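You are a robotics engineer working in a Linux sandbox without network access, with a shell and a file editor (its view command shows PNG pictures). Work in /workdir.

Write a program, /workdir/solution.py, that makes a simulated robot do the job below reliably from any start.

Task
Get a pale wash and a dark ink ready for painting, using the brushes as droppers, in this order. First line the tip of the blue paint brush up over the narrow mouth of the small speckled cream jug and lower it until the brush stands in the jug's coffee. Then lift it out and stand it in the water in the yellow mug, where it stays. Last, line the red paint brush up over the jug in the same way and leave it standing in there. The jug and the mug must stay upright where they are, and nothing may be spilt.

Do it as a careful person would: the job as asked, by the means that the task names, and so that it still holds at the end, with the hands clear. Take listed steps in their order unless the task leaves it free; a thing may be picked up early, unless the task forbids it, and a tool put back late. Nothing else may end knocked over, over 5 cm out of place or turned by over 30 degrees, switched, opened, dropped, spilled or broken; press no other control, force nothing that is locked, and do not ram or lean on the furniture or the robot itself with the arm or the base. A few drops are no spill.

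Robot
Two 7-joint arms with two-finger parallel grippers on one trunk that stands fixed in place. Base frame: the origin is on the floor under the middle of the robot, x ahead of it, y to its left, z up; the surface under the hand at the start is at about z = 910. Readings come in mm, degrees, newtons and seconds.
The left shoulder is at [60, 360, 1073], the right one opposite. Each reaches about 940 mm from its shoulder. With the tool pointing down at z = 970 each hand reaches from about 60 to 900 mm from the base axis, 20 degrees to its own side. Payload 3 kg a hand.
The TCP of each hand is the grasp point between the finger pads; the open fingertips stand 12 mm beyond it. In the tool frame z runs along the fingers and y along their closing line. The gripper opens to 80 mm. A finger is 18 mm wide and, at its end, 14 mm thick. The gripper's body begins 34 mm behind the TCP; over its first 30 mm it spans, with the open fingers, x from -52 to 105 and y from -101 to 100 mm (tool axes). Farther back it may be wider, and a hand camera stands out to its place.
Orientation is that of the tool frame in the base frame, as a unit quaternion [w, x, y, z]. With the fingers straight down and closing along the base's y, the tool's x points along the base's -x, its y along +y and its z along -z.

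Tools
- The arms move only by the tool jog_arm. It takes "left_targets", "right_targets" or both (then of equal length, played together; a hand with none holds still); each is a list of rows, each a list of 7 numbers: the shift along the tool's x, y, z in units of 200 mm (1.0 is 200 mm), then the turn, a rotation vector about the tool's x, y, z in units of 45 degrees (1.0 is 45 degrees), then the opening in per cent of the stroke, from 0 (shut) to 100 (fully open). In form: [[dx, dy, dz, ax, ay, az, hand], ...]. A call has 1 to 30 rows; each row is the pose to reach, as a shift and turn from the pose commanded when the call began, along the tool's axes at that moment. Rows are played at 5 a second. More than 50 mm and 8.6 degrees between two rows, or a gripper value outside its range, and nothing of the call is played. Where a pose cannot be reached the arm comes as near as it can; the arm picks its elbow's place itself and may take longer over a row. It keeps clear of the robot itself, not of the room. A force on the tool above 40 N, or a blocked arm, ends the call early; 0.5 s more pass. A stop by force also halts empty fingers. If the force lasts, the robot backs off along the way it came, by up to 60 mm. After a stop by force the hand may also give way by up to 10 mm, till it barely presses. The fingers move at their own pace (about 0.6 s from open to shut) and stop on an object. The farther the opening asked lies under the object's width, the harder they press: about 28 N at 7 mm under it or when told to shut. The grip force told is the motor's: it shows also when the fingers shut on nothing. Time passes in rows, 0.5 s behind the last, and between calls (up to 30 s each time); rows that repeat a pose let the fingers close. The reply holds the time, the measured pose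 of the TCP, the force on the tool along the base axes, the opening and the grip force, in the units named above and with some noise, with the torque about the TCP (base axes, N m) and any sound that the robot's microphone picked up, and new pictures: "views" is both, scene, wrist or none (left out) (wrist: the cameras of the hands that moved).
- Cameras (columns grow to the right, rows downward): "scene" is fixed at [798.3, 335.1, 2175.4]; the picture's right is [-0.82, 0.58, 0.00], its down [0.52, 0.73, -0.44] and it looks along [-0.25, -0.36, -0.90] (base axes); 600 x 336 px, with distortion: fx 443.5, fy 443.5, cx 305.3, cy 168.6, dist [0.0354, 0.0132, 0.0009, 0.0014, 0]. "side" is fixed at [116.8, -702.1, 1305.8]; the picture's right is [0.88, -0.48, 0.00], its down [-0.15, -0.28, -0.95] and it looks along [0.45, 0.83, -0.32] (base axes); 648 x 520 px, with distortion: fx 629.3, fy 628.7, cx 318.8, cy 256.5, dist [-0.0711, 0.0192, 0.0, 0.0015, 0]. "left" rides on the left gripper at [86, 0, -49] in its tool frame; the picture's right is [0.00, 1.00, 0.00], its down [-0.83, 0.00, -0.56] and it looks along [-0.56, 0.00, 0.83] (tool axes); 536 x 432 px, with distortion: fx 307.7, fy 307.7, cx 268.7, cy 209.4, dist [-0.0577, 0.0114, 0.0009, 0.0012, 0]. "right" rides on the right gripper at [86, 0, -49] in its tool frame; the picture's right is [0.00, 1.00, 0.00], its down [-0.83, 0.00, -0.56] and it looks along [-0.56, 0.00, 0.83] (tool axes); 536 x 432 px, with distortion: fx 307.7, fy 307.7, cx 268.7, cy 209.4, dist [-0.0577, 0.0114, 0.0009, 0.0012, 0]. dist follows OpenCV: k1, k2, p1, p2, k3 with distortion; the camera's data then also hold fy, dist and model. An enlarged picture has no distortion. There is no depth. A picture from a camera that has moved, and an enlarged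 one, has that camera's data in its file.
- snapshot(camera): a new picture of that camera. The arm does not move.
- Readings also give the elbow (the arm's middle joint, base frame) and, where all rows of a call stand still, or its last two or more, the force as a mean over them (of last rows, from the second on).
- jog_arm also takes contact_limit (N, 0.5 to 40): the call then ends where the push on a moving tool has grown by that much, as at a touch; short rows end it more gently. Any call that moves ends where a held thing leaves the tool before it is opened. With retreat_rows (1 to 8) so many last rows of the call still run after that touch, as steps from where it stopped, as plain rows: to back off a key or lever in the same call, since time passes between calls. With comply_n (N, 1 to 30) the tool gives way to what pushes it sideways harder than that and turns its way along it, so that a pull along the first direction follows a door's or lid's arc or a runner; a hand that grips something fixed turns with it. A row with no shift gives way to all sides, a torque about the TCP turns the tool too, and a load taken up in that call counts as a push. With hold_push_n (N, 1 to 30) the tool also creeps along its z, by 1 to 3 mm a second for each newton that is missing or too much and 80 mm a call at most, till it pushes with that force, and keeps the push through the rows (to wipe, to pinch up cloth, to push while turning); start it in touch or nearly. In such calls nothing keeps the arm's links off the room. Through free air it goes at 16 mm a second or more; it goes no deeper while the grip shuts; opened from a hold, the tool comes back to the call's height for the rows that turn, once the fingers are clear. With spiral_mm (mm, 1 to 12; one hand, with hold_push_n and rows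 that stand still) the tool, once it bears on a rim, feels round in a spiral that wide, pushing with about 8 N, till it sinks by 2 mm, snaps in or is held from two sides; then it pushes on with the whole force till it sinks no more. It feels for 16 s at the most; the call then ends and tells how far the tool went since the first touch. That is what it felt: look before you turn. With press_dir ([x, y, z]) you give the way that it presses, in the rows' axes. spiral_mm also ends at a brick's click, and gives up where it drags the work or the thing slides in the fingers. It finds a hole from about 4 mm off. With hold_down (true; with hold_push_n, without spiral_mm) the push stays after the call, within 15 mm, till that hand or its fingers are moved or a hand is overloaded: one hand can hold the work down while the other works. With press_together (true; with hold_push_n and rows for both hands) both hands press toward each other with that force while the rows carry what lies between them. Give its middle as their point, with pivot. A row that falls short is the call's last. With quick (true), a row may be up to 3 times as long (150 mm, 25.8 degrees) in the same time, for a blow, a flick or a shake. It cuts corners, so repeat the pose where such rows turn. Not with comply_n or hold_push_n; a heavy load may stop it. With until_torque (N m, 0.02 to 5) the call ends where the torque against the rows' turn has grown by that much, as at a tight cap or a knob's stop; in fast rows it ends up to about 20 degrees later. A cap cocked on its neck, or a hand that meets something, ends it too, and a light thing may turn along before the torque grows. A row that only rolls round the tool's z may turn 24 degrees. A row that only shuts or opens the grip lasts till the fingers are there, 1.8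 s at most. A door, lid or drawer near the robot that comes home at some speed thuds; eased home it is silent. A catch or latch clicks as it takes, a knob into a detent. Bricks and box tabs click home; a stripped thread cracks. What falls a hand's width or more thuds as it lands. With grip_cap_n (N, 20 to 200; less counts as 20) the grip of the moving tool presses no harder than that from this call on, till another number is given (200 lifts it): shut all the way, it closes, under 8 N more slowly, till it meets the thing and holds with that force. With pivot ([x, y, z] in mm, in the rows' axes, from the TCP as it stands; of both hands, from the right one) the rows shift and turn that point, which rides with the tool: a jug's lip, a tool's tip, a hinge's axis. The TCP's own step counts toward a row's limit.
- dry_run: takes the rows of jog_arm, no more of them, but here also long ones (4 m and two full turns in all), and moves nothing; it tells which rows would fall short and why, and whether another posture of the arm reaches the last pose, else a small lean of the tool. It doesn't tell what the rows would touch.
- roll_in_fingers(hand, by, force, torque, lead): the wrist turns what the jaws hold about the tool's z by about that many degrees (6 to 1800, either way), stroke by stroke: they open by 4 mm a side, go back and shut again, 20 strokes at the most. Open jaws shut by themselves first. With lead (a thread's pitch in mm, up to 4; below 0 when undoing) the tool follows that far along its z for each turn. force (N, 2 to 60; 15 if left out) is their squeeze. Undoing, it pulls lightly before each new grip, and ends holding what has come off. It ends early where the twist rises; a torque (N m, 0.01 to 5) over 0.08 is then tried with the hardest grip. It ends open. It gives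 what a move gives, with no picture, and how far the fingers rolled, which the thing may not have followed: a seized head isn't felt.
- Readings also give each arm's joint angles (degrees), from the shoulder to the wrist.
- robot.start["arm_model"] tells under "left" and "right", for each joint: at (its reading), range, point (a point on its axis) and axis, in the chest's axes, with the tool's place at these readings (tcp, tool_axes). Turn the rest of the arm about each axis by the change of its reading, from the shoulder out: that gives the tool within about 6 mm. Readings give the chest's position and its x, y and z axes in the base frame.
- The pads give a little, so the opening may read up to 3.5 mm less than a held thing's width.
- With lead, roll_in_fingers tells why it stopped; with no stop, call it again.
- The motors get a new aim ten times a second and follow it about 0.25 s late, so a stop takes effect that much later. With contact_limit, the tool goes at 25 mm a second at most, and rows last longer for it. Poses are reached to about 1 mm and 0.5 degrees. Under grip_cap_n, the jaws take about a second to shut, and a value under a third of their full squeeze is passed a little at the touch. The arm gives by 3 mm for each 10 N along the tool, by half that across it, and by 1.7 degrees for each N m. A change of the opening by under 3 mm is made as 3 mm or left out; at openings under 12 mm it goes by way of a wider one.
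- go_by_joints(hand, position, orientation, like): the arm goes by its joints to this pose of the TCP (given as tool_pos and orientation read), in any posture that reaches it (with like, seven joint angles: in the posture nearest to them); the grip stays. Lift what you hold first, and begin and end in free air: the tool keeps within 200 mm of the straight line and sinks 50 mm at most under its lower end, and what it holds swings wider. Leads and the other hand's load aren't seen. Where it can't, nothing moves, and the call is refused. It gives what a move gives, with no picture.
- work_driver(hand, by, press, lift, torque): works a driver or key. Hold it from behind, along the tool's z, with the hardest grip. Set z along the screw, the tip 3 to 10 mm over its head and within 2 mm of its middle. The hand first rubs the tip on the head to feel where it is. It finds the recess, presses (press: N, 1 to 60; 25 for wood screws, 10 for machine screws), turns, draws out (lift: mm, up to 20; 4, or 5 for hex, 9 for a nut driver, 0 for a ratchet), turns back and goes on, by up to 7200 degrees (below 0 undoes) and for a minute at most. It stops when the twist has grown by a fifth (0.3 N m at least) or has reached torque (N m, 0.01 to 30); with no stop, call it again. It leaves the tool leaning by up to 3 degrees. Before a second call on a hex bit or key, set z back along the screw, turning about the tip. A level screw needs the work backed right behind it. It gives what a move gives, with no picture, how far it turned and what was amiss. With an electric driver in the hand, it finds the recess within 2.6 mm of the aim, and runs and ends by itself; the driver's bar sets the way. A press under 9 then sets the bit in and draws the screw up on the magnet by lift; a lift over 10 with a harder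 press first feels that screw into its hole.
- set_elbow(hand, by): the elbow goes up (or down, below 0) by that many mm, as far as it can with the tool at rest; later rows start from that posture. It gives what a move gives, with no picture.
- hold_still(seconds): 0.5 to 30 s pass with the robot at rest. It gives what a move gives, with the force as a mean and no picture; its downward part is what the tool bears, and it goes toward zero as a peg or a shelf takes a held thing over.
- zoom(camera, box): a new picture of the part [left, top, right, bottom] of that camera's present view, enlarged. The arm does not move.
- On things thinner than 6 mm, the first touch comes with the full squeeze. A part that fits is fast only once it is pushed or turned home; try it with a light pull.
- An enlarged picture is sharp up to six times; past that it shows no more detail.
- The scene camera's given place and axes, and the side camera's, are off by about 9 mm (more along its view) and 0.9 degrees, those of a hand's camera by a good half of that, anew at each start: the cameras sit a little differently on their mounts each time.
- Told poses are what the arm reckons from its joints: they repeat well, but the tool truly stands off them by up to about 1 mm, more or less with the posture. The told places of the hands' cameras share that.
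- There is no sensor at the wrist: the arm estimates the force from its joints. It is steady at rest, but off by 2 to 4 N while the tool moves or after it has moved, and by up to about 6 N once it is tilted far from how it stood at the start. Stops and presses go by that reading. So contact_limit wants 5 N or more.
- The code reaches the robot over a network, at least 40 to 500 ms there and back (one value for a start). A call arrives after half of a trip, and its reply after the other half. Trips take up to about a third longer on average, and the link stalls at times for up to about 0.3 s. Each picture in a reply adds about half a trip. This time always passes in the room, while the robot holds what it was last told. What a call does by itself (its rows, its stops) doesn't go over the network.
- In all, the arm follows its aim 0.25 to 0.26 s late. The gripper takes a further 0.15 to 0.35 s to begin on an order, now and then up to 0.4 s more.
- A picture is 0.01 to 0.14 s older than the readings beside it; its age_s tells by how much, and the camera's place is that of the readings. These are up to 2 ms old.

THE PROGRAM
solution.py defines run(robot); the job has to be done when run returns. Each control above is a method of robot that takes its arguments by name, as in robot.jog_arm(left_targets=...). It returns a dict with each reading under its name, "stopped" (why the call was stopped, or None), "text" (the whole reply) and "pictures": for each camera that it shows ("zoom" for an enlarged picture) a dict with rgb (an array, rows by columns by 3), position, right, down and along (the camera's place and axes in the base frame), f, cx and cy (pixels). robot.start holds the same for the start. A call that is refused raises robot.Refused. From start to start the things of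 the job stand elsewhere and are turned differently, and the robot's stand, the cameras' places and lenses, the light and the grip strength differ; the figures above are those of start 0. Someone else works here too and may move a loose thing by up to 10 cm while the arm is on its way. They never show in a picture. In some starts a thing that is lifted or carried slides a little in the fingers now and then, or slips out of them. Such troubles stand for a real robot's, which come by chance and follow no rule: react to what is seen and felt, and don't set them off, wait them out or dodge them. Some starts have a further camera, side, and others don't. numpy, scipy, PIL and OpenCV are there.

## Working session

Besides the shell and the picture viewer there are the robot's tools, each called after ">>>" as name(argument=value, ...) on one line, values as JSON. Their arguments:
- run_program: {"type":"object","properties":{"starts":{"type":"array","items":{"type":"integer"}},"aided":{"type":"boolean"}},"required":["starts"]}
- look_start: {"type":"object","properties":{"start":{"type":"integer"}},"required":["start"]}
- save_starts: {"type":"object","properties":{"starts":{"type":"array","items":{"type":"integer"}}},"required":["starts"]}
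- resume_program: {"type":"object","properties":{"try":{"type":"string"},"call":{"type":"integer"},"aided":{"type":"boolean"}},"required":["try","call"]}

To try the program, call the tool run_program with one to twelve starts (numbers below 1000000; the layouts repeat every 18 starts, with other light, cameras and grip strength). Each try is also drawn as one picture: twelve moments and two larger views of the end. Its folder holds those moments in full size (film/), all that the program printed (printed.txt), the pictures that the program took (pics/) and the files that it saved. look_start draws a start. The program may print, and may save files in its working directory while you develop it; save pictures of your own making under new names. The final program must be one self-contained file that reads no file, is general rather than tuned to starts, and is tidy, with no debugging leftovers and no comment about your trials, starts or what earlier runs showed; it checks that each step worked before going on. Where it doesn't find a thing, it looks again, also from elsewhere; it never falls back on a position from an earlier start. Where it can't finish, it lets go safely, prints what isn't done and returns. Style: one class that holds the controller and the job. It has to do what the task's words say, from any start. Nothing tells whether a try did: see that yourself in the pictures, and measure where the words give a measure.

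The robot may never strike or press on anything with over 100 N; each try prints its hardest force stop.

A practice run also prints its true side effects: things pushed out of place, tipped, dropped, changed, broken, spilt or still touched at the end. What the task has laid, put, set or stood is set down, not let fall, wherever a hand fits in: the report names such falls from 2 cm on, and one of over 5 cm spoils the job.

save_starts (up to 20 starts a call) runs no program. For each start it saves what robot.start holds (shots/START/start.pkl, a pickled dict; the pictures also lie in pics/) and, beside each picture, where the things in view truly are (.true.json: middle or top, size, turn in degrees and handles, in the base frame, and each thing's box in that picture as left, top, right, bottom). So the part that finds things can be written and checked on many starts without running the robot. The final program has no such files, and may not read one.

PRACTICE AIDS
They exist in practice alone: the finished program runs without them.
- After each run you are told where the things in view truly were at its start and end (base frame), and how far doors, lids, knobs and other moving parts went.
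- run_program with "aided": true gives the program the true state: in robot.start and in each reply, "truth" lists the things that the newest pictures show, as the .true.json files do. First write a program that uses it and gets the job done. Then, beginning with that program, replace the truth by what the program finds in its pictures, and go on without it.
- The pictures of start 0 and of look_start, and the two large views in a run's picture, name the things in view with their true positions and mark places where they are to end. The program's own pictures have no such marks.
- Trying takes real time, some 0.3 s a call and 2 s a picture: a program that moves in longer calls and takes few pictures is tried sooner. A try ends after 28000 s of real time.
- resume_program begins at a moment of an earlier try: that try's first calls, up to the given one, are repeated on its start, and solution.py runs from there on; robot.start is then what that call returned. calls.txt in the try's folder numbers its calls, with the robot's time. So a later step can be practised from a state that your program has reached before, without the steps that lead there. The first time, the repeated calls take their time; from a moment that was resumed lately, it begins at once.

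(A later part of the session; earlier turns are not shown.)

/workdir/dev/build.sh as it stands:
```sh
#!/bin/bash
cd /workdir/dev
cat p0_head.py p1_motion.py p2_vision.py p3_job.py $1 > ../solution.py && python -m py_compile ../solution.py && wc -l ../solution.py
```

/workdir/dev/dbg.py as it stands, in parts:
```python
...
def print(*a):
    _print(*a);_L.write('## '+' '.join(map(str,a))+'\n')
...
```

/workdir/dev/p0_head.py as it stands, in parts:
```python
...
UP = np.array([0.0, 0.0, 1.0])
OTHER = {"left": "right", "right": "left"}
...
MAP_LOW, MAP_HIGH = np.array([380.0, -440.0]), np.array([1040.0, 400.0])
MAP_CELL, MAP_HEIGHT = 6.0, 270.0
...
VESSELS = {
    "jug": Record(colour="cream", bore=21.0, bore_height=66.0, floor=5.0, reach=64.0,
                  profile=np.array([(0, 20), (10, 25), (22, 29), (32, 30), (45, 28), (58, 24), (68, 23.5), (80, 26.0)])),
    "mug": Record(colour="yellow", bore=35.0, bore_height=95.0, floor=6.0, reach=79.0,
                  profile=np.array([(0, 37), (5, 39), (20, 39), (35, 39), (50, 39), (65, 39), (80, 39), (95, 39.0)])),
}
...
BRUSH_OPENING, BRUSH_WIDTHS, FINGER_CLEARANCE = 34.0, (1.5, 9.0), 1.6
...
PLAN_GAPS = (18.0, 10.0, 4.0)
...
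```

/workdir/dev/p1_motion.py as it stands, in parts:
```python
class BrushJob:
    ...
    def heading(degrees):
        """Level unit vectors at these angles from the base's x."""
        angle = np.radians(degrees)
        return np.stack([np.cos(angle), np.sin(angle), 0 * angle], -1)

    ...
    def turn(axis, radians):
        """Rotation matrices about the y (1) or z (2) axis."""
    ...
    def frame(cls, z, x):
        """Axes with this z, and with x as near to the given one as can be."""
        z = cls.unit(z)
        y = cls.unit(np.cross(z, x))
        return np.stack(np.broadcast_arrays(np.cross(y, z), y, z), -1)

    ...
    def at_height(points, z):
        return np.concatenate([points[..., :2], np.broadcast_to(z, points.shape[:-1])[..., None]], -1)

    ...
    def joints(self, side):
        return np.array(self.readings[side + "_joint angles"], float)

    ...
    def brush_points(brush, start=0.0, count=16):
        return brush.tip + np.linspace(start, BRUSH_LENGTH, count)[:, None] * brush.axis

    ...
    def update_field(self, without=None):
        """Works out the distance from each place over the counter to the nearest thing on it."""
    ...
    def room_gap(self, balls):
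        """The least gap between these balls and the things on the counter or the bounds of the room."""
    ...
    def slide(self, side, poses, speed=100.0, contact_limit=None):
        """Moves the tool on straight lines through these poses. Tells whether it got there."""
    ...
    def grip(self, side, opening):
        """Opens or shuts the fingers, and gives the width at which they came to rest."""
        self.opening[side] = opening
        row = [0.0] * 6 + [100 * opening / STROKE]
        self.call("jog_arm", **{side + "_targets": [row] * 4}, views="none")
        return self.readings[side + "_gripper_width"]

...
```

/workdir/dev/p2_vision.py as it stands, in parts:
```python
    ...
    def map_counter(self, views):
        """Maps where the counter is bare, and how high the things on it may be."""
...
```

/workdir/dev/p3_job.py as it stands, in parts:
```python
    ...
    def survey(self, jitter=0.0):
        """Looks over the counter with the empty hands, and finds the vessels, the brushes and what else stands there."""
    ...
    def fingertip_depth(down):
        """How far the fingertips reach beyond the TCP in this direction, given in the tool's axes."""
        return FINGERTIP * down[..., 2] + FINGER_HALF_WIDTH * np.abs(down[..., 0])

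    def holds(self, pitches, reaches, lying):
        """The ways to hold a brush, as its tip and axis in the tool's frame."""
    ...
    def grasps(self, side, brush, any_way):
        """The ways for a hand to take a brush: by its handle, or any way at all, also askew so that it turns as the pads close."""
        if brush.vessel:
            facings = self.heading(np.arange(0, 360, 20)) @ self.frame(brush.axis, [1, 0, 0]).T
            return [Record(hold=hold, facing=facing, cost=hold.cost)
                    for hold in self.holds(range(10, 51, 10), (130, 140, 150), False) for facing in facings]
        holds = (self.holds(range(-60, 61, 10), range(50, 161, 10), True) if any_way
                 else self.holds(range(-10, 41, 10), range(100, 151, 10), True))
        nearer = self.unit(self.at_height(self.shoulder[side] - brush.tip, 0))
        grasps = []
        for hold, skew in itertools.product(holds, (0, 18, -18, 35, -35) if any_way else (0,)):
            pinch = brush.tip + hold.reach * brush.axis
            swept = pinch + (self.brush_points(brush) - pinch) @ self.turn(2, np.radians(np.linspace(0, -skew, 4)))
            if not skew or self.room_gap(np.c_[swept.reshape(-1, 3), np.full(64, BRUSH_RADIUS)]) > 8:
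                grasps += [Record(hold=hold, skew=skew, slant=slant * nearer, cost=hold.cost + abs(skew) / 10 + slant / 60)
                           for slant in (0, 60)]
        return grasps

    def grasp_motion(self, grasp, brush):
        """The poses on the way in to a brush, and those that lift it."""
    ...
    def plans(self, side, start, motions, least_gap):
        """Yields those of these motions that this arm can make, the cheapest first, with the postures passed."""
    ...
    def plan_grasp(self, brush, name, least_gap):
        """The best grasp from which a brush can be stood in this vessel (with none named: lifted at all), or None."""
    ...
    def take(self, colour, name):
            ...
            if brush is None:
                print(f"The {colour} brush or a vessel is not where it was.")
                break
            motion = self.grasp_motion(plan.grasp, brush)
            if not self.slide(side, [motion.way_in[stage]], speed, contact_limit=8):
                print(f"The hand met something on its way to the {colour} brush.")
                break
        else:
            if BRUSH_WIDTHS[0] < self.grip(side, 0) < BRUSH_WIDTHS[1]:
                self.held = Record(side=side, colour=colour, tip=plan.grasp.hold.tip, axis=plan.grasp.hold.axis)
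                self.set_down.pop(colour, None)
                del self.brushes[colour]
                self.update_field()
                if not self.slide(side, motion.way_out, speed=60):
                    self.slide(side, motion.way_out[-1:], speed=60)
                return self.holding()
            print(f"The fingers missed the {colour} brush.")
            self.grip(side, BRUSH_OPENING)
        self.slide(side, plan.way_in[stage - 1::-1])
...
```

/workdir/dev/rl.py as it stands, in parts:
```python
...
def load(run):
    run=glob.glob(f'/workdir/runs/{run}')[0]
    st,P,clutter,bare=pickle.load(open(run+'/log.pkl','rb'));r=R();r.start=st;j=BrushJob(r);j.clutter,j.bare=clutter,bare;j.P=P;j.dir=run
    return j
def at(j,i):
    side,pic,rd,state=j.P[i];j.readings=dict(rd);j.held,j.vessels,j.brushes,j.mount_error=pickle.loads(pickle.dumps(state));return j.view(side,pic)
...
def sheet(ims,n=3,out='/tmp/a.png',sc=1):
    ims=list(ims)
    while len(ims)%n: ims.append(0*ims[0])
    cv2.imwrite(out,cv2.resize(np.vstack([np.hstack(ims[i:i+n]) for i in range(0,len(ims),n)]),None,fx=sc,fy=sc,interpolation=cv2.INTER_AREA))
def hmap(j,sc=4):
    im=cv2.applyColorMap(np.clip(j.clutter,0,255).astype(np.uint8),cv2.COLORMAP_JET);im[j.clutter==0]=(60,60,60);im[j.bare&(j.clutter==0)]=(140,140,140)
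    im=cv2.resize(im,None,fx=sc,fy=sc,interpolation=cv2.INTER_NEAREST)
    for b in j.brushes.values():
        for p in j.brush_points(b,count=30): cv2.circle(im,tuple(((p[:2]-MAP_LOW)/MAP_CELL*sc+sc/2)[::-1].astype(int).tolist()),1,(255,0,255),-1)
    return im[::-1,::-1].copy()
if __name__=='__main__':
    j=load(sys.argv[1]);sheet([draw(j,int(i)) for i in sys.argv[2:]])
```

>>> run_program(starts=[13,3], aided=true)

```text
start 13: the program ran to its end; ended at 952 s after 426 calls; force stops 0; side effects: none; picture: runs/012_start13/film.png
truly, at the start (base frame, mm): paint brush middle [621.0, -128.0, 913.0], turned -147.0 degrees; small coffee jug middle [696.0, 64.0, 950.0], turned -92.0 degrees; mug middle [659.0, 177.0, 957.0], turned -2.0 degrees; paint brush middle [821.0, -201.0, 914.0], turned -98.0 degrees; kettle lid middle [886.0, 144.0, 1125.0], turned to -0.0 degrees (shut 0.0, open 82.0); kettle switch middle [812.0, 62.0, 948.0], turned to 0.0 degrees (shut 0.0, open 14.0); kettle middle [895.0, 117.0, 1024.0], turned -70.0 degrees; kettle base middle [884.0, 147.0, 921.0], turned -70.0 degrees
truly, at the end (base frame, mm): paint brush middle [610.0, -127.0, 913.0], turned -133.0 degrees; small coffee jug middle [696.0, 64.0, 950.0], turned -92.0 degrees; mug middle [659.0, 177.0, 957.0], turned -2.0 degrees; paint brush middle [821.0, -201.0, 914.0], turned -98.0 degrees; kettle lid middle [886.0, 144.0, 1125.0], turned to -0.0 degrees (shut 0.0, open 82.0); tap spout middle [920.0, -535.0, 1182.0], turned to 0.0 degrees (shut 0.0, open 60.0)
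truly, parts that move: kettle lid turns from 0 (shut) to 82 (open) degrees: -0 at the start, -0 to -0 on the way, -0 at the end; kettle switch turns from 0 (shut) to 14 (open) degrees: 0 at the start, 0 to 0 on the way, 0 at the end; tap spout turns from 0 (shut) to 60 (open) degrees: 0 at the start, 0 to 0 on the way, 0 at the end; top sink unit drawer slides from 0 (shut) to 475 (open) mm: 0 at the start, 0 to 0 on the way, 0 at the end; second sink unit drawer slides from 0 (shut) to 475 (open) mm: 0 at the start, 0 to 0 on the way, 0 at the end
20 160 0 z -0.3 2.9 2.9 -0.9 
20 160 0 z 1.5 0.0 0.0 4.3 
20 160 18 z -0.4 0.0 0.0 6.9 
20 160 -18 z -1.1 0.0 0.0 6.9 
0 120 18 z 0.2 4.8 4.8 0.8 
20 120 -18 z -0.5 0.0 0.0 8.2 
0 120 35 z 0.2 4.8 4.8 1.6 
20 120 -35 z -0.7 0.0 0.0 8.6 
40 140 35 z -0.3 0.0 0.0 7.3 
-30 70 -35 z 0.4 6.6 6.6 4.3 
noplan 60 160 18
noplan -60 50 -18
0 100 -55 z 5.2 0.0 0.0 8.9 
20 130 55 z 0.7 0.0 0.0 5.8

start 3: the program ran to its end; ended at 485 s after 271 calls; force stops 1, the hardest at 40 N; side effects: none; picture: runs/012_start3/film.png
truly, at the start (base frame, mm): paint brush middle [560.0, -99.0, 913.0], turned 164.0 degrees; small coffee jug middle [564.0, 74.0, 950.0], turned 33.0 degrees; mug middle [616.0, 228.0, 957.0], turned 59.0 degrees; paint brush middle [725.0, -225.0, 914.0], turned -53.0 degrees; kettle lid middle [886.0, 144.0, 1125.0], turned to -0.0 degrees (shut 0.0, open 82.0); kettle switch middle [812.0, 62.0, 948.0], turned to 0.0 degrees (shut 0.0, open 14.0); kettle middle [895.0, 117.0, 1024.0], turned -70.0 degrees
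truly, at the end (base frame, mm): paint brush middle [563.0, -26.0, 913.0], turned -137.0 degrees; small coffee jug middle [564.0, 74.0, 950.0], turned 33.0 degrees; mug middle [616.0, 228.0, 957.0], turned 59.0 degrees; paint brush middle [725.0, -225.0, 914.0], turned -53.0 degrees; kettle lid middle [886.0, 144.0, 1125.0], turned to -0.0 degrees (shut 0.0, open 82.0); tap spout middle [920.0, -536.0, 1182.0], turned to 0.0 degrees (shut 0.0, open 60.0)
truly, parts that move: kettle lid turns from 0 (shut) to 82 (open) degrees: -0 at the start, -0 to -0 on the way, -0 at the end; kettle switch turns from 0 (shut) to 14 (open) degrees: 0 at the start, 0 to 0 on the way, 0 at the end; tap spout turns from 0 (shut) to 60 (open) degrees: 0 at the start, 0 to 0 on the way, 0 at the end; top sink unit drawer slides from 0 (shut) to 475 (open) mm: 0 at the start, 0 to 0 on the way, 0 at the end; second sink unit drawer slides from 0 (shut) to 475 (open) mm: 0 at the start, 0 to 0 on the way, 0 at the end
20 160 0 z 0.1 2.9 2.9 0.4 
20 160 0 z 1.2 0.0 0.0 3.4 
20 160 18 z 0.3 4.2 0.0 4.4 stopped in row 1 (right hand): the force on the tool passed its limit at 40 N (the readings are from after the stop); the commanded pose is now the measured one
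noplan 20 160 -18
noplan 0 120 18
noplan 20 120 -18
0 120 35 z 0.5 4.5 4.5 -0.1 
noplan 20 120 -35
40 140 35 z 0.3 0.0 0.0 6.1 
noplan -30 70 -35
noplan 60 160 18
noplan -60 50 -18
noplan 0 100 -55
20 130 55 z -0.2 0.0 0.0 5.7
```

```bash
cd /workdir/dev; cat t_plan2.py; cat > t_mv.py <<'E'
from rl import *
import os
for d in sorted(glob.glob('/workdir/runs/0*')):
    if not os.path.exists(d+'/dbg.txt'): continue
    last={}
    for l in open(d+'/dbg.txt'):
        if ' survey(' in l:
            for c,t,a in re.findall(r'(red|blue):\{tip=\[([^\]]*)\] vessel=None axis=\[([^\]]*)\]',l):
                t=np.array(t.split(),float);a=np.array(a.split(),float)/100;m=t+92.5*a;y=np.degrees(np.arctan2(a[1],a[0]))
                if c in last and np.linalg.norm(last[c][0]-m)>15: print(os.path.basename(d),c,last[c][0][:2],'->',m[:2],round(np.linalg.norm(m-last[c][0])),'turn',round(y-last[c][1]))
                last[c]=(m,y)
E
python t_mv.py
```

```text
# random brush places on real maps: how often is there no grasp at all?
from rl import *
rng=np.random.default_rng(int(sys.argv[1]))
def desc(p):
    h=p.grasp.hold; return f"{p.side} sg{np.sign(h.axis[0]):.0f} th{np.degrees(np.arcsin(-h.axis[2])):.0f} s{h.reach} skew{p.grasp.skew} slant{np.linalg.norm(p.grasp.slant):.0f}"
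for run in sys.argv[2:]:
    j=load(run);at(j,len(j.P)-7);j.held=None
    if run=='010_start10':
        for v in j.vessels.values(): pass
    j.update_field(without='red');n=0
    while n<8:
        c=np.array([rng.uniform(600,920),rng.uniform(-290,250),913.5]);a=j.heading(rng.uniform(0,360));b=Record(tip=c-92.5*a,axis=a,vessel=None)
        if j.room_gap(np.c_[j.brush_points(b),np.full(16,3.5)])<12: continue
        n+=1;t=time.time()
        for name in('jug',None):
            for g in PLAN_GAPS:
                p=j.plan_grasp(b,name,g)
                if p:break
            if p:break
        print(run[4:],c[:2].round(),round(np.degrees(np.arctan2(a[1],a[0]))),name,g,desc(p) if p else 'NONE',round(time.time()-t,1),flush=True)
005_start0 blue [700.4 -72.9] -> [515.  298.3] 415 turn 73
005_start0 red [ 521.7 -252.5] -> [ 500.7 -261.1] 23 turn -1
005_start0 blue [515.  298.3] -> [416.6 278.6] 100 turn 27
005_start0 blue [416.6 278.6] -> [521.9 282.8] 105 turn -28
006_start1 red [846.6  37.5] -> [ 705.5 -151.8] 236 turn -18
006_start2 blue [797.8 -35.6] -> [595.1 -80.6] 208 turn -4
006_start2 blue [595.1 -80.6] -> [ 632.2 -151.9] 80 turn -60
006_start2 red [ 657.8 -232.8] -> [ 703.3 -183.5] 67 turn 3
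006_start6 red [ 565.1 -266.9] -> [ 615.6 -233.4] 61 turn 3
010_start1 blue [507.3 -35.9] -> [564.7 -40.1] 58 turn -2
010_start1 red [847.3  36.2] -> [667.5 -45.9] 198 turn 43
010_start10 blue [771.   97.4] -> [794.1  20.5] 80 turn 0
010_start11 red [ 605.6 -272.5] -> [ 657.5 -273.7] 52 turn 0
010_start12 blue [721.7 102.7] -> [778.  100.3] 56 turn -10
010_start12 red [ 818.1 -156.9] -> [703.1  29.9] 219 turn -6
010_start5 blue [ 812.4 -152.7] -> [668.7  28.4] 231 turn 1
010_start7 blue [667.3  83. ] -> [625.8   2.6] 91 turn -3
011_start10 blue [770.5  98.3] -> [790.7 105.6] 21 turn 8
```

```bash
cd /workdir/dev; python - <<'E'
s=open('p3_job.py').read()
s=s.replace("self.holds(range(-60, 61, 10), range(50, 161, 10), True) if any_way","self.holds(range(-60, 61, 10), range(50, 151, 10), True) if any_way")
s=s.replace("""        for hold, skew in itertools.product(holds, (0, 18, -18, 35, -35) if any_way else (0,)):
""","""        for hold, skew in itertools.product(holds, (0, 18, -18, 35, -35) if any_way else (0,)):
            if skew and abs(hold.axis[2]) > 0.01:
                continue
""")
open('p3_job.py','w').write(s)
E
cat > t_plan3.py <<'E'
# mover-like displacements on real maps
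from rl import *
rng=np.random.default_rng(int(sys.argv[1]))
def desc(p):
    h=p.grasp.hold; return f"{p.side[0]} sg{np.sign(h.axis[0]):.0f} th{np.degrees(np.arcsin(-h.axis[2])):.0f} s{h.reach} skew{p.grasp.skew} sl{np.linalg.norm(p.grasp.slant):.0f}"
for run in sys.argv[3:]:
    j=load(run);vs=[at(j,i) for i in range(8)];at(j,8);orig=dict(j.brushes);rd=dict(j.P[7][2]);
    j.map_counter(vs)
    for b in orig.values():
        near=np.linalg.norm(j.cells[...,None,:]-j.brush_points(b)[:,:2],axis=-1).min(-1)<18;j.clutter[near&(j.clutter<=30)]=0
    for name,v in j.vessels.items():
        shape=VESSELS[name];off=np.linalg.norm(j.cells-v.centre[:2],axis=-1);h=shape.profile[-1,0];j.clutter[(off<shape.reach+6)&(j.clutter>h)&(j.clutter<h+110)]=h
    j.readings=dict(j.P[0][2]);j.held=None
    ok=ndimage.binary_closing(j.bare,np.ones((7,7)))
    for colour in orig:
        j.brushes=dict(orig)
        if colour=='red': del j.brushes['blue']
        j.update_field(without=colour);n=0;tries=0
        while n<int(sys.argv[2]) and tries<300:
            tries+=1;o=orig[colour];b=Record(tip=o.tip+rng.uniform(50,100)*j.heading(rng.uniform(0,360)),axis=o.axis,vessel=None)
            pts=j.brush_points(b);ij=np.clip(((pts[:,:2]-MAP_LOW)/MAP_CELL).round().astype(int),0,np.array(ok.shape)-1)
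            if j.room_gap(np.c_[pts,np.full(16,3.5)])<8 or ok[ij[:,0],ij[:,1]].mean()<0.9: continue
            n+=1;t=time.time()
            for name in('jug',None):
                for g in PLAN_GAPS:
                    p=j.plan_grasp(b,name,g)
                    if p:break
                if p:break
            print(run,colour,*(b.tip+92.5*b.axis)[:2].round(),round(np.degrees(np.arctan2(b.axis[1],b.axis[0]))),name,g,desc(p) if p else 'NONE',round(time.time()-t,1),flush=True)
E
export OMP_NUM_THREADS=1
(timeout 560 python t_plan3.py 1 5 005_start0 010_start1 006_start2 006_start3 006_start4 010_start5 006_start6 010_start7 010_start8 > /tmp/pa.txt 2>&1 &
timeout 560 python t_plan3.py 2 5 010_start9 011_start10 010_start11 011_start12 011_start13 011_start14 011_start15 011_start16 011_start17 > /tmp/pb.txt 2>&1; wait)
cat /tmp/pa.txt /tmp/pb.txt | awk '{print $6,$7,($12=="skew0"?"":$8=="NONE"?"NONE":"skew")}' | sort | uniq -c; grep -h None /tmp/p[ab].txt
```

```text
      1 None 10.0 
      2 None 10.0 skew
      9 None 18.0 
      5 None 18.0 skew
      5 None 4.0 
      5 None 4.0 NONE
      2 None 4.0 skew
      8 jug 10.0 
    133 jug 18.0 
     10 jug 4.0 
005_start0 blue 615.0 -94.0 -152 None 18.0 r sg1 th0 s50 skew0 sl0 0.4
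010_start1 red 872.0 -14.0 18 None 18.0 r sg-1 th-20 s50 skew0 sl0 0.4
010_start1 red 867.0 -19.0 18 None 18.0 r sg-1 th-20 s50 skew0 sl0 0.4
010_start1 red 808.0 -9.0 18 None 18.0 r sg-1 th-20 s100 skew0 sl0 0.6
006_start2 blue 800.0 47.0 94 None 4.0 NONE 0.7
006_start2 blue 819.0 50.0 94 None 4.0 r sg1 th-50 s50 skew0 sl60 0.7
006_start2 blue 770.0 27.0 94 None 4.0 l sg1 th0 s110 skew-18 sl60 0.7
006_start2 blue 742.0 -6.0 94 None 4.0 r sg1 th-50 s50 skew0 sl0 0.7
006_start2 blue 761.0 -77.0 94 None 18.0 r sg-1 th10 s50 skew0 sl0 0.3
006_start3 blue 575.0 -45.0 164 None 18.0 l sg1 th0 s100 skew-18 sl0 0.4
006_start4 blue 561.0 73.0 147 None 10.0 r sg-1 th0 s50 skew-18 sl0 0.5
006_start4 blue 595.0 53.0 147 None 18.0 r sg-1 th0 s70 skew-35 sl0 0.4
010_start5 blue 862.0 -187.0 -60 None 10.0 r sg1 th-30 s50 skew0 sl60 0.5
010_start5 blue 805.0 -53.0 -60 None 4.0 NONE 0.7
010_start7 blue 722.0 34.0 95 None 18.0 l sg1 th10 s50 skew0 sl0 0.4
010_start7 blue 733.0 92.0 95 None 4.0 r sg1 th-40 s50 skew0 sl0 0.7
010_start7 blue 752.0 118.0 95 None 4.0 NONE 0.6
010_start7 blue 721.0 71.0 95 None 18.0 l sg1 th0 s50 skew-18 sl0 0.4
010_start9 blue 721.0 219.0 70 None 10.0 l sg1 th0 s90 skew35 sl0 0.6
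011_start10 red 574.0 -98.0 106 None 18.0 r sg-1 th10 s50 skew0 sl0 0.4
011_start10 blue 702.0 144.0 103 None 18.0 l sg1 th0 s150 skew-35 sl0 0.3
011_start10 blue 685.0 133.0 103 None 4.0 r sg-1 th-20 s50 skew0 sl0 0.7
011_start10 blue 679.0 99.0 103 None 4.0 r sg-1 th-10 s80 skew0 sl0 0.7
011_start12 blue 643.0 63.0 -89 None 18.0 r sg1 th0 s90 skew-18 sl0 0.4
011_start12 red 832.0 -60.0 97 None 4.0 NONE 0.7
011_start15 blue 818.0 23.0 158 None 4.0 l sg-1 th0 s130 skew18 sl60 0.7
011_start15 blue 885.0 5.0 158 None 4.0 NONE 0.6
011_start17 red 845.0 -175.0 1 None 18.0 r sg-1 th-20 s110 skew0 sl0 0.7
011_start17 red 876.0 -197.0 1 None 18.0 r sg-1 th-20 s100 skew0 sl0 0.3
```

```bash
cd /workdir/dev; cat > t_plan4.py <<'E'
from rl import *
import rl
def prep(run,colour):
    j=load(run);vs=[at(j,i) for i in range(8)];at(j,8);orig=dict(j.brushes);j.map_counter(vs)
    for b in orig.values():
        near=np.linalg.norm(j.cells[...,None,:]-j.brush_points(b)[:,:2],axis=-1).min(-1)<18;j.clutter[near&(j.clutter<=30)]=0
    for name,v in j.vessels.items():
        shape=VESSELS[name];off=np.linalg.norm(j.cells-v.centre[:2],axis=-1);h=shape.profile[-1,0];j.clutter[(off<shape.reach+6)&(j.clutter>h)&(j.clutter<h+110)]=h
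    j.readings=dict(j.P[0][2]);j.held=None
    if colour=='red': del j.brushes['blue']
    j.update_field(without=colour);return j
cases=[l.split() for f in('/tmp/pa.txt','/tmp/pb.txt') for l in open(f) if ' None ' in l and 'skew0' not in l]
def brush(j,c):
    a=j.heading(float(c[4]));return Record(tip=np.array([float(c[2]),float(c[3]),913.5])-92.5*a,axis=a,vessel=None)
if __name__=='__main__':
    ims=[]
    for c in cases:
        j=prep(c[0],c[1]);j.brushes[c[1]]=brush(j,c);im=hmap(j,3);cv2.putText(im,c[0][4:]+' '+c[7]+(c[11] if len(c)>11 else ''),(5,320),0,.6,(255,255,255),1);ims.append(im)
    sheet(ims,4)
E
python t_plan4.py
```

```text
(no output)
```

View /tmp/a.png

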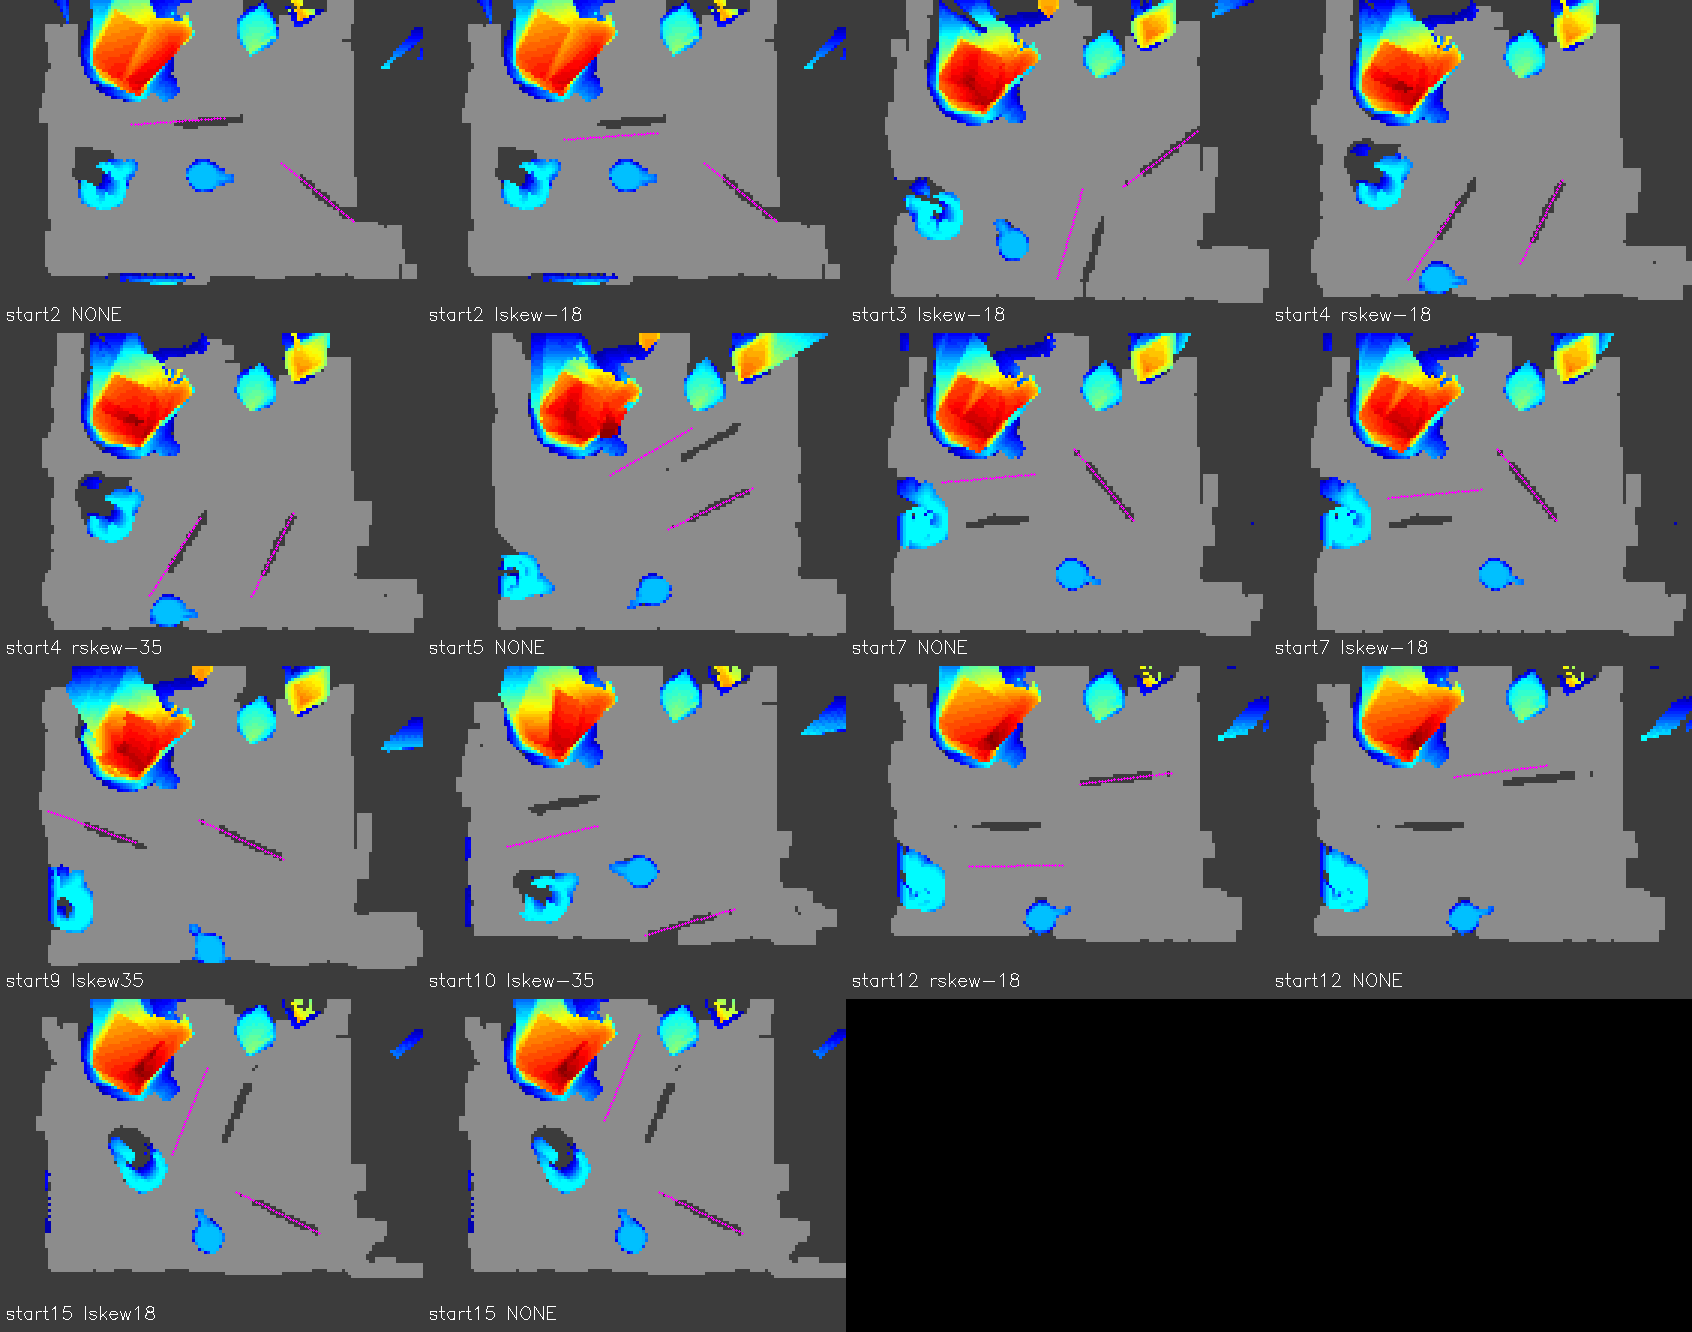

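```bash
cd /workdir/dev; cat > t_plan5.py <<'E'
from t_plan4 import *
def wide(j,b,skew,opening):
    rl.BRUSH_OPENING=opening;res=None
    gs=[]
    for hold in j.holds([0],range(50,151,10),True):
      for sk in(skew,-skew):
        pinch=b.tip+hold.reach*b.axis
        swept=pinch+(j.brush_points(b)-pinch)@j.turn(2,np.radians(np.linspace(0,-sk,6)))
        if j.room_gap(np.c_[swept.reshape(-1,3),np.full(96,3.5)])>5: gs.append(Record(hold=hold,skew=sk,slant=0*UP,cost=0))
    for g in PLAN_GAPS:
        if gs and any(next(j.plans(s,j.joints(s),[j.grasp_motion(x,b) for x in gs],g),None) for s in OTHER): res=g;break
    rl.BRUSH_OPENING=34.;return res
def rake(j,b):
    ms=[]
    for sg,reach,pitch,flip,dist in itertools.product((1,-1),(70,90,110),(0,15,30),(1,-1),(40,60,80)):
        way=sg*np.cross(UP,b.axis);pts=j.brush_points(b)+np.linspace(0,dist,5)[:,None,None]*way
        if j.room_gap(np.c_[pts[1:].reshape(-1,3),np.full(64,3.5)])<12: continue
        axes=j.frame(-np.cos(np.radians(pitch))*UP-np.sin(np.radians(pitch))*way,flip*way)
        p=j.at_height(b.tip+reach*b.axis-20*way,910+j.fingertip_depth(-axes[2])+1.6)
        ms.append(Record(way_in=[(p+125*UP+0*way,axes),(p+14*UP,axes),(p,axes)],way_out=[(p+(dist+7)*way,axes),(p+(dist+7)*way+125*UP,axes)],cost=pitch/15,d=(reach,pitch,dist),spot=Record(tip=b.tip+dist*way,axis=b.axis,vessel=None)))
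    for g in PLAN_GAPS:
        for s in OTHER:
            for p in itertools.islice(j.plans(s,j.joints(s),ms,g) if ms else [],12):
                if j.plan_grasp(p.spot,'jug',4): return g,p.d,'direct'
    for g in PLAN_GAPS:
        for s in OTHER:
            for p in itertools.islice(j.plans(s,j.joints(s),ms,g) if ms else [],12):
                if j.plan_grasp(p.spot,None,4): return g,p.d,'any'
for c in cases:
    j=prep(c[0],c[1]);b=brush(j,c)
    print(c[0][4:],c[2:5],c[6],c[7],c[11] if len(c)>11 else '','| 50:',wide(j,b,50,46),'65:',wide(j,b,65,72),'rake',rake(j,b),flush=True)
E
python t_plan5.py
```

```text
start2 ['800.0', '47.0', '94'] 4.0 NONE  | 50: None 65: None rake None
start2 ['770.0', '27.0', '94'] 4.0 l skew-18 | 50: None 65: 4.0 rake None
start3 ['575.0', '-45.0', '164'] 18.0 l skew-18 | 50: 18.0 65: 18.0 rake (18.0, (70, 0, 60), 'direct')
start4 ['561.0', '73.0', '147'] 10.0 r skew-18 | 50: None 65: None rake None
start4 ['595.0', '53.0', '147'] 18.0 r skew-35 | 50: 18.0 65: None rake (4.0, (70, 15, 40), 'any')
start5 ['805.0', '-53.0', '-60'] 4.0 NONE  | 50: None 65: None rake (4.0, (110, 30, 60), 'direct')
start7 ['752.0', '118.0', '95'] 4.0 NONE  | 50: None 65: None rake None
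start7 ['721.0', '71.0', '95'] 18.0 l skew-18 | 50: 18.0 65: 18.0 rake (18.0, (70, 30, 40), 'direct')
start9 ['721.0', '219.0', '70'] 10.0 l skew35 | 50: 18.0 65: 4.0 rake None
start10 ['702.0', '144.0', '103'] 18.0 l skew-35 | 50: 10.0 65: 18.0 rake (10.0, (110, 15, 40), 'direct')
start12 ['643.0', '63.0', '-89'] 18.0 r skew-18 | 50: 18.0 65: 18.0 rake (18.0, (90, 15, 60), 'direct')
start12 ['832.0', '-60.0', '97'] 4.0 NONE  | 50: None 65: None rake (18.0, (90, 30, 40), 'direct')
start15 ['818.0', '23.0', '158'] 4.0 l skew18 | 50: None 65: None rake None
start15 ['885.0', '5.0', '158'] 4.0 NONE  | 50: None 65: None rake None
```

```bash
cd /workdir/dev; sed -i 's/range(50, 151, 10), True) if any_way/range(30, 151, 10), True) if any_way/' p3_job.py; cat > t_plan6.py <<'E'
from t_plan4 import *
def desc(p):
    h=p.grasp.hold; return f"{p.side[0]} sg{np.sign(h.axis[0]):.0f} th{np.degrees(np.arcsin(-h.axis[2])):.0f} s{h.reach} skew{p.grasp.skew} sl{np.linalg.norm(p.grasp.slant):.0f}"
for c in cases:
    j=prep(c[0],c[1]);b=brush(j,c)
    for g in (18,10,4,1,-3,-6):
        p=j.plan_grasp(b,None,g)
        if p:break
    print(c[0][4:],c[2:5],c[6],c[7],c[11] if len(c)>11 else '','|',g,desc(p) if p else None,flush=True)
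E
python t_plan6.py; python rl.py 011_start13 8 10; python - <<'E'
import cv2
im=cv2.imread('/tmp/a.png');cv2.imwrite('/tmp/a.png',im[:,:1072])
E
```

```text
start2 ['800.0', '47.0', '94'] 4.0 NONE  | 4 r sg1 th-50 s30 skew0 sl0
start2 ['770.0', '27.0', '94'] 4.0 l skew-18 | 4 l sg1 th0 s110 skew-18 sl60
start3 ['575.0', '-45.0', '164'] 18.0 l skew-18 | 18 l sg1 th0 s100 skew-18 sl0
start4 ['561.0', '73.0', '147'] 10.0 r skew-18 | 18 r sg-1 th0 s30 skew-35 sl0
start4 ['595.0', '53.0', '147'] 18.0 r skew-35 | 18 r sg-1 th0 s30 skew-18 sl0
start5 ['805.0', '-53.0', '-60'] 4.0 NONE  | -6 None
start7 ['752.0', '118.0', '95'] 4.0 NONE  | -3 r sg1 th-50 s30 skew0 sl0
start7 ['721.0', '71.0', '95'] 18.0 l skew-18 | 18 r sg-1 th-10 s30 skew0 sl0
start9 ['721.0', '219.0', '70'] 10.0 l skew35 | 10 l sg1 th0 s90 skew35 sl0
start10 ['702.0', '144.0', '103'] 18.0 l skew-35 | 18 l sg1 th0 s150 skew-35 sl0
start12 ['643.0', '63.0', '-89'] 18.0 r skew-18 | 18 l sg-1 th0 s90 skew-18 sl0
start12 ['832.0', '-60.0', '97'] 4.0 NONE  | 1 r sg1 th-40 s30 skew0 sl60
start15 ['818.0', '23.0', '158'] 4.0 l skew18 | 4 l sg-1 th0 s130 skew18 sl60
start15 ['885.0', '5.0', '158'] 4.0 NONE  | -6 None
```

View /tmp/a.png

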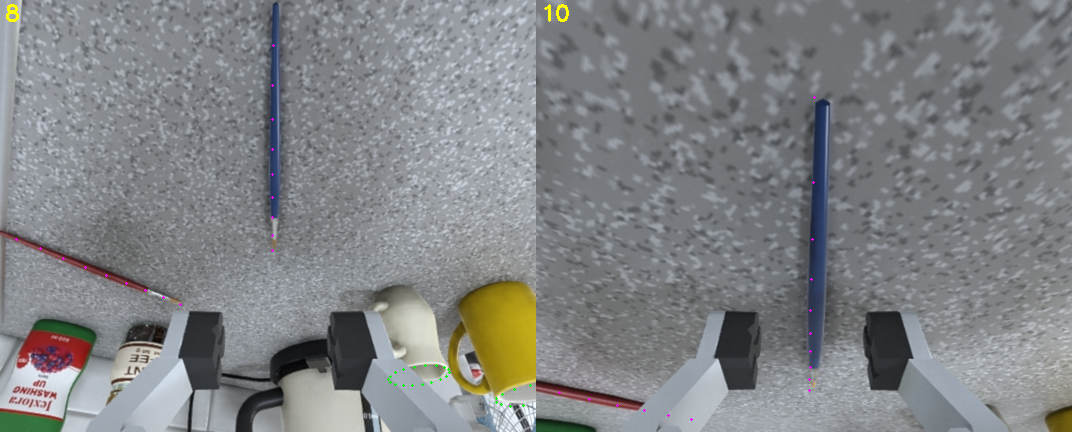

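```bash
cd /workdir/dev; python - <<'E'
s=open('p3_job.py').read()
s=s.replace("""        else:
            if BRUSH_WIDTHS[0] < self.grip(side, 0) < BRUSH_WIDTHS[1]:
""","""        else:
            self.slide(side, motion.way_in[2:])
            if BRUSH_WIDTHS[0] < self.grip(side, 0) < BRUSH_WIDTHS[1]:
""")
open('p3_job.py','w').write(s)
E
./build.sh dbg.py
```

```text
1204 ../solution.py
```

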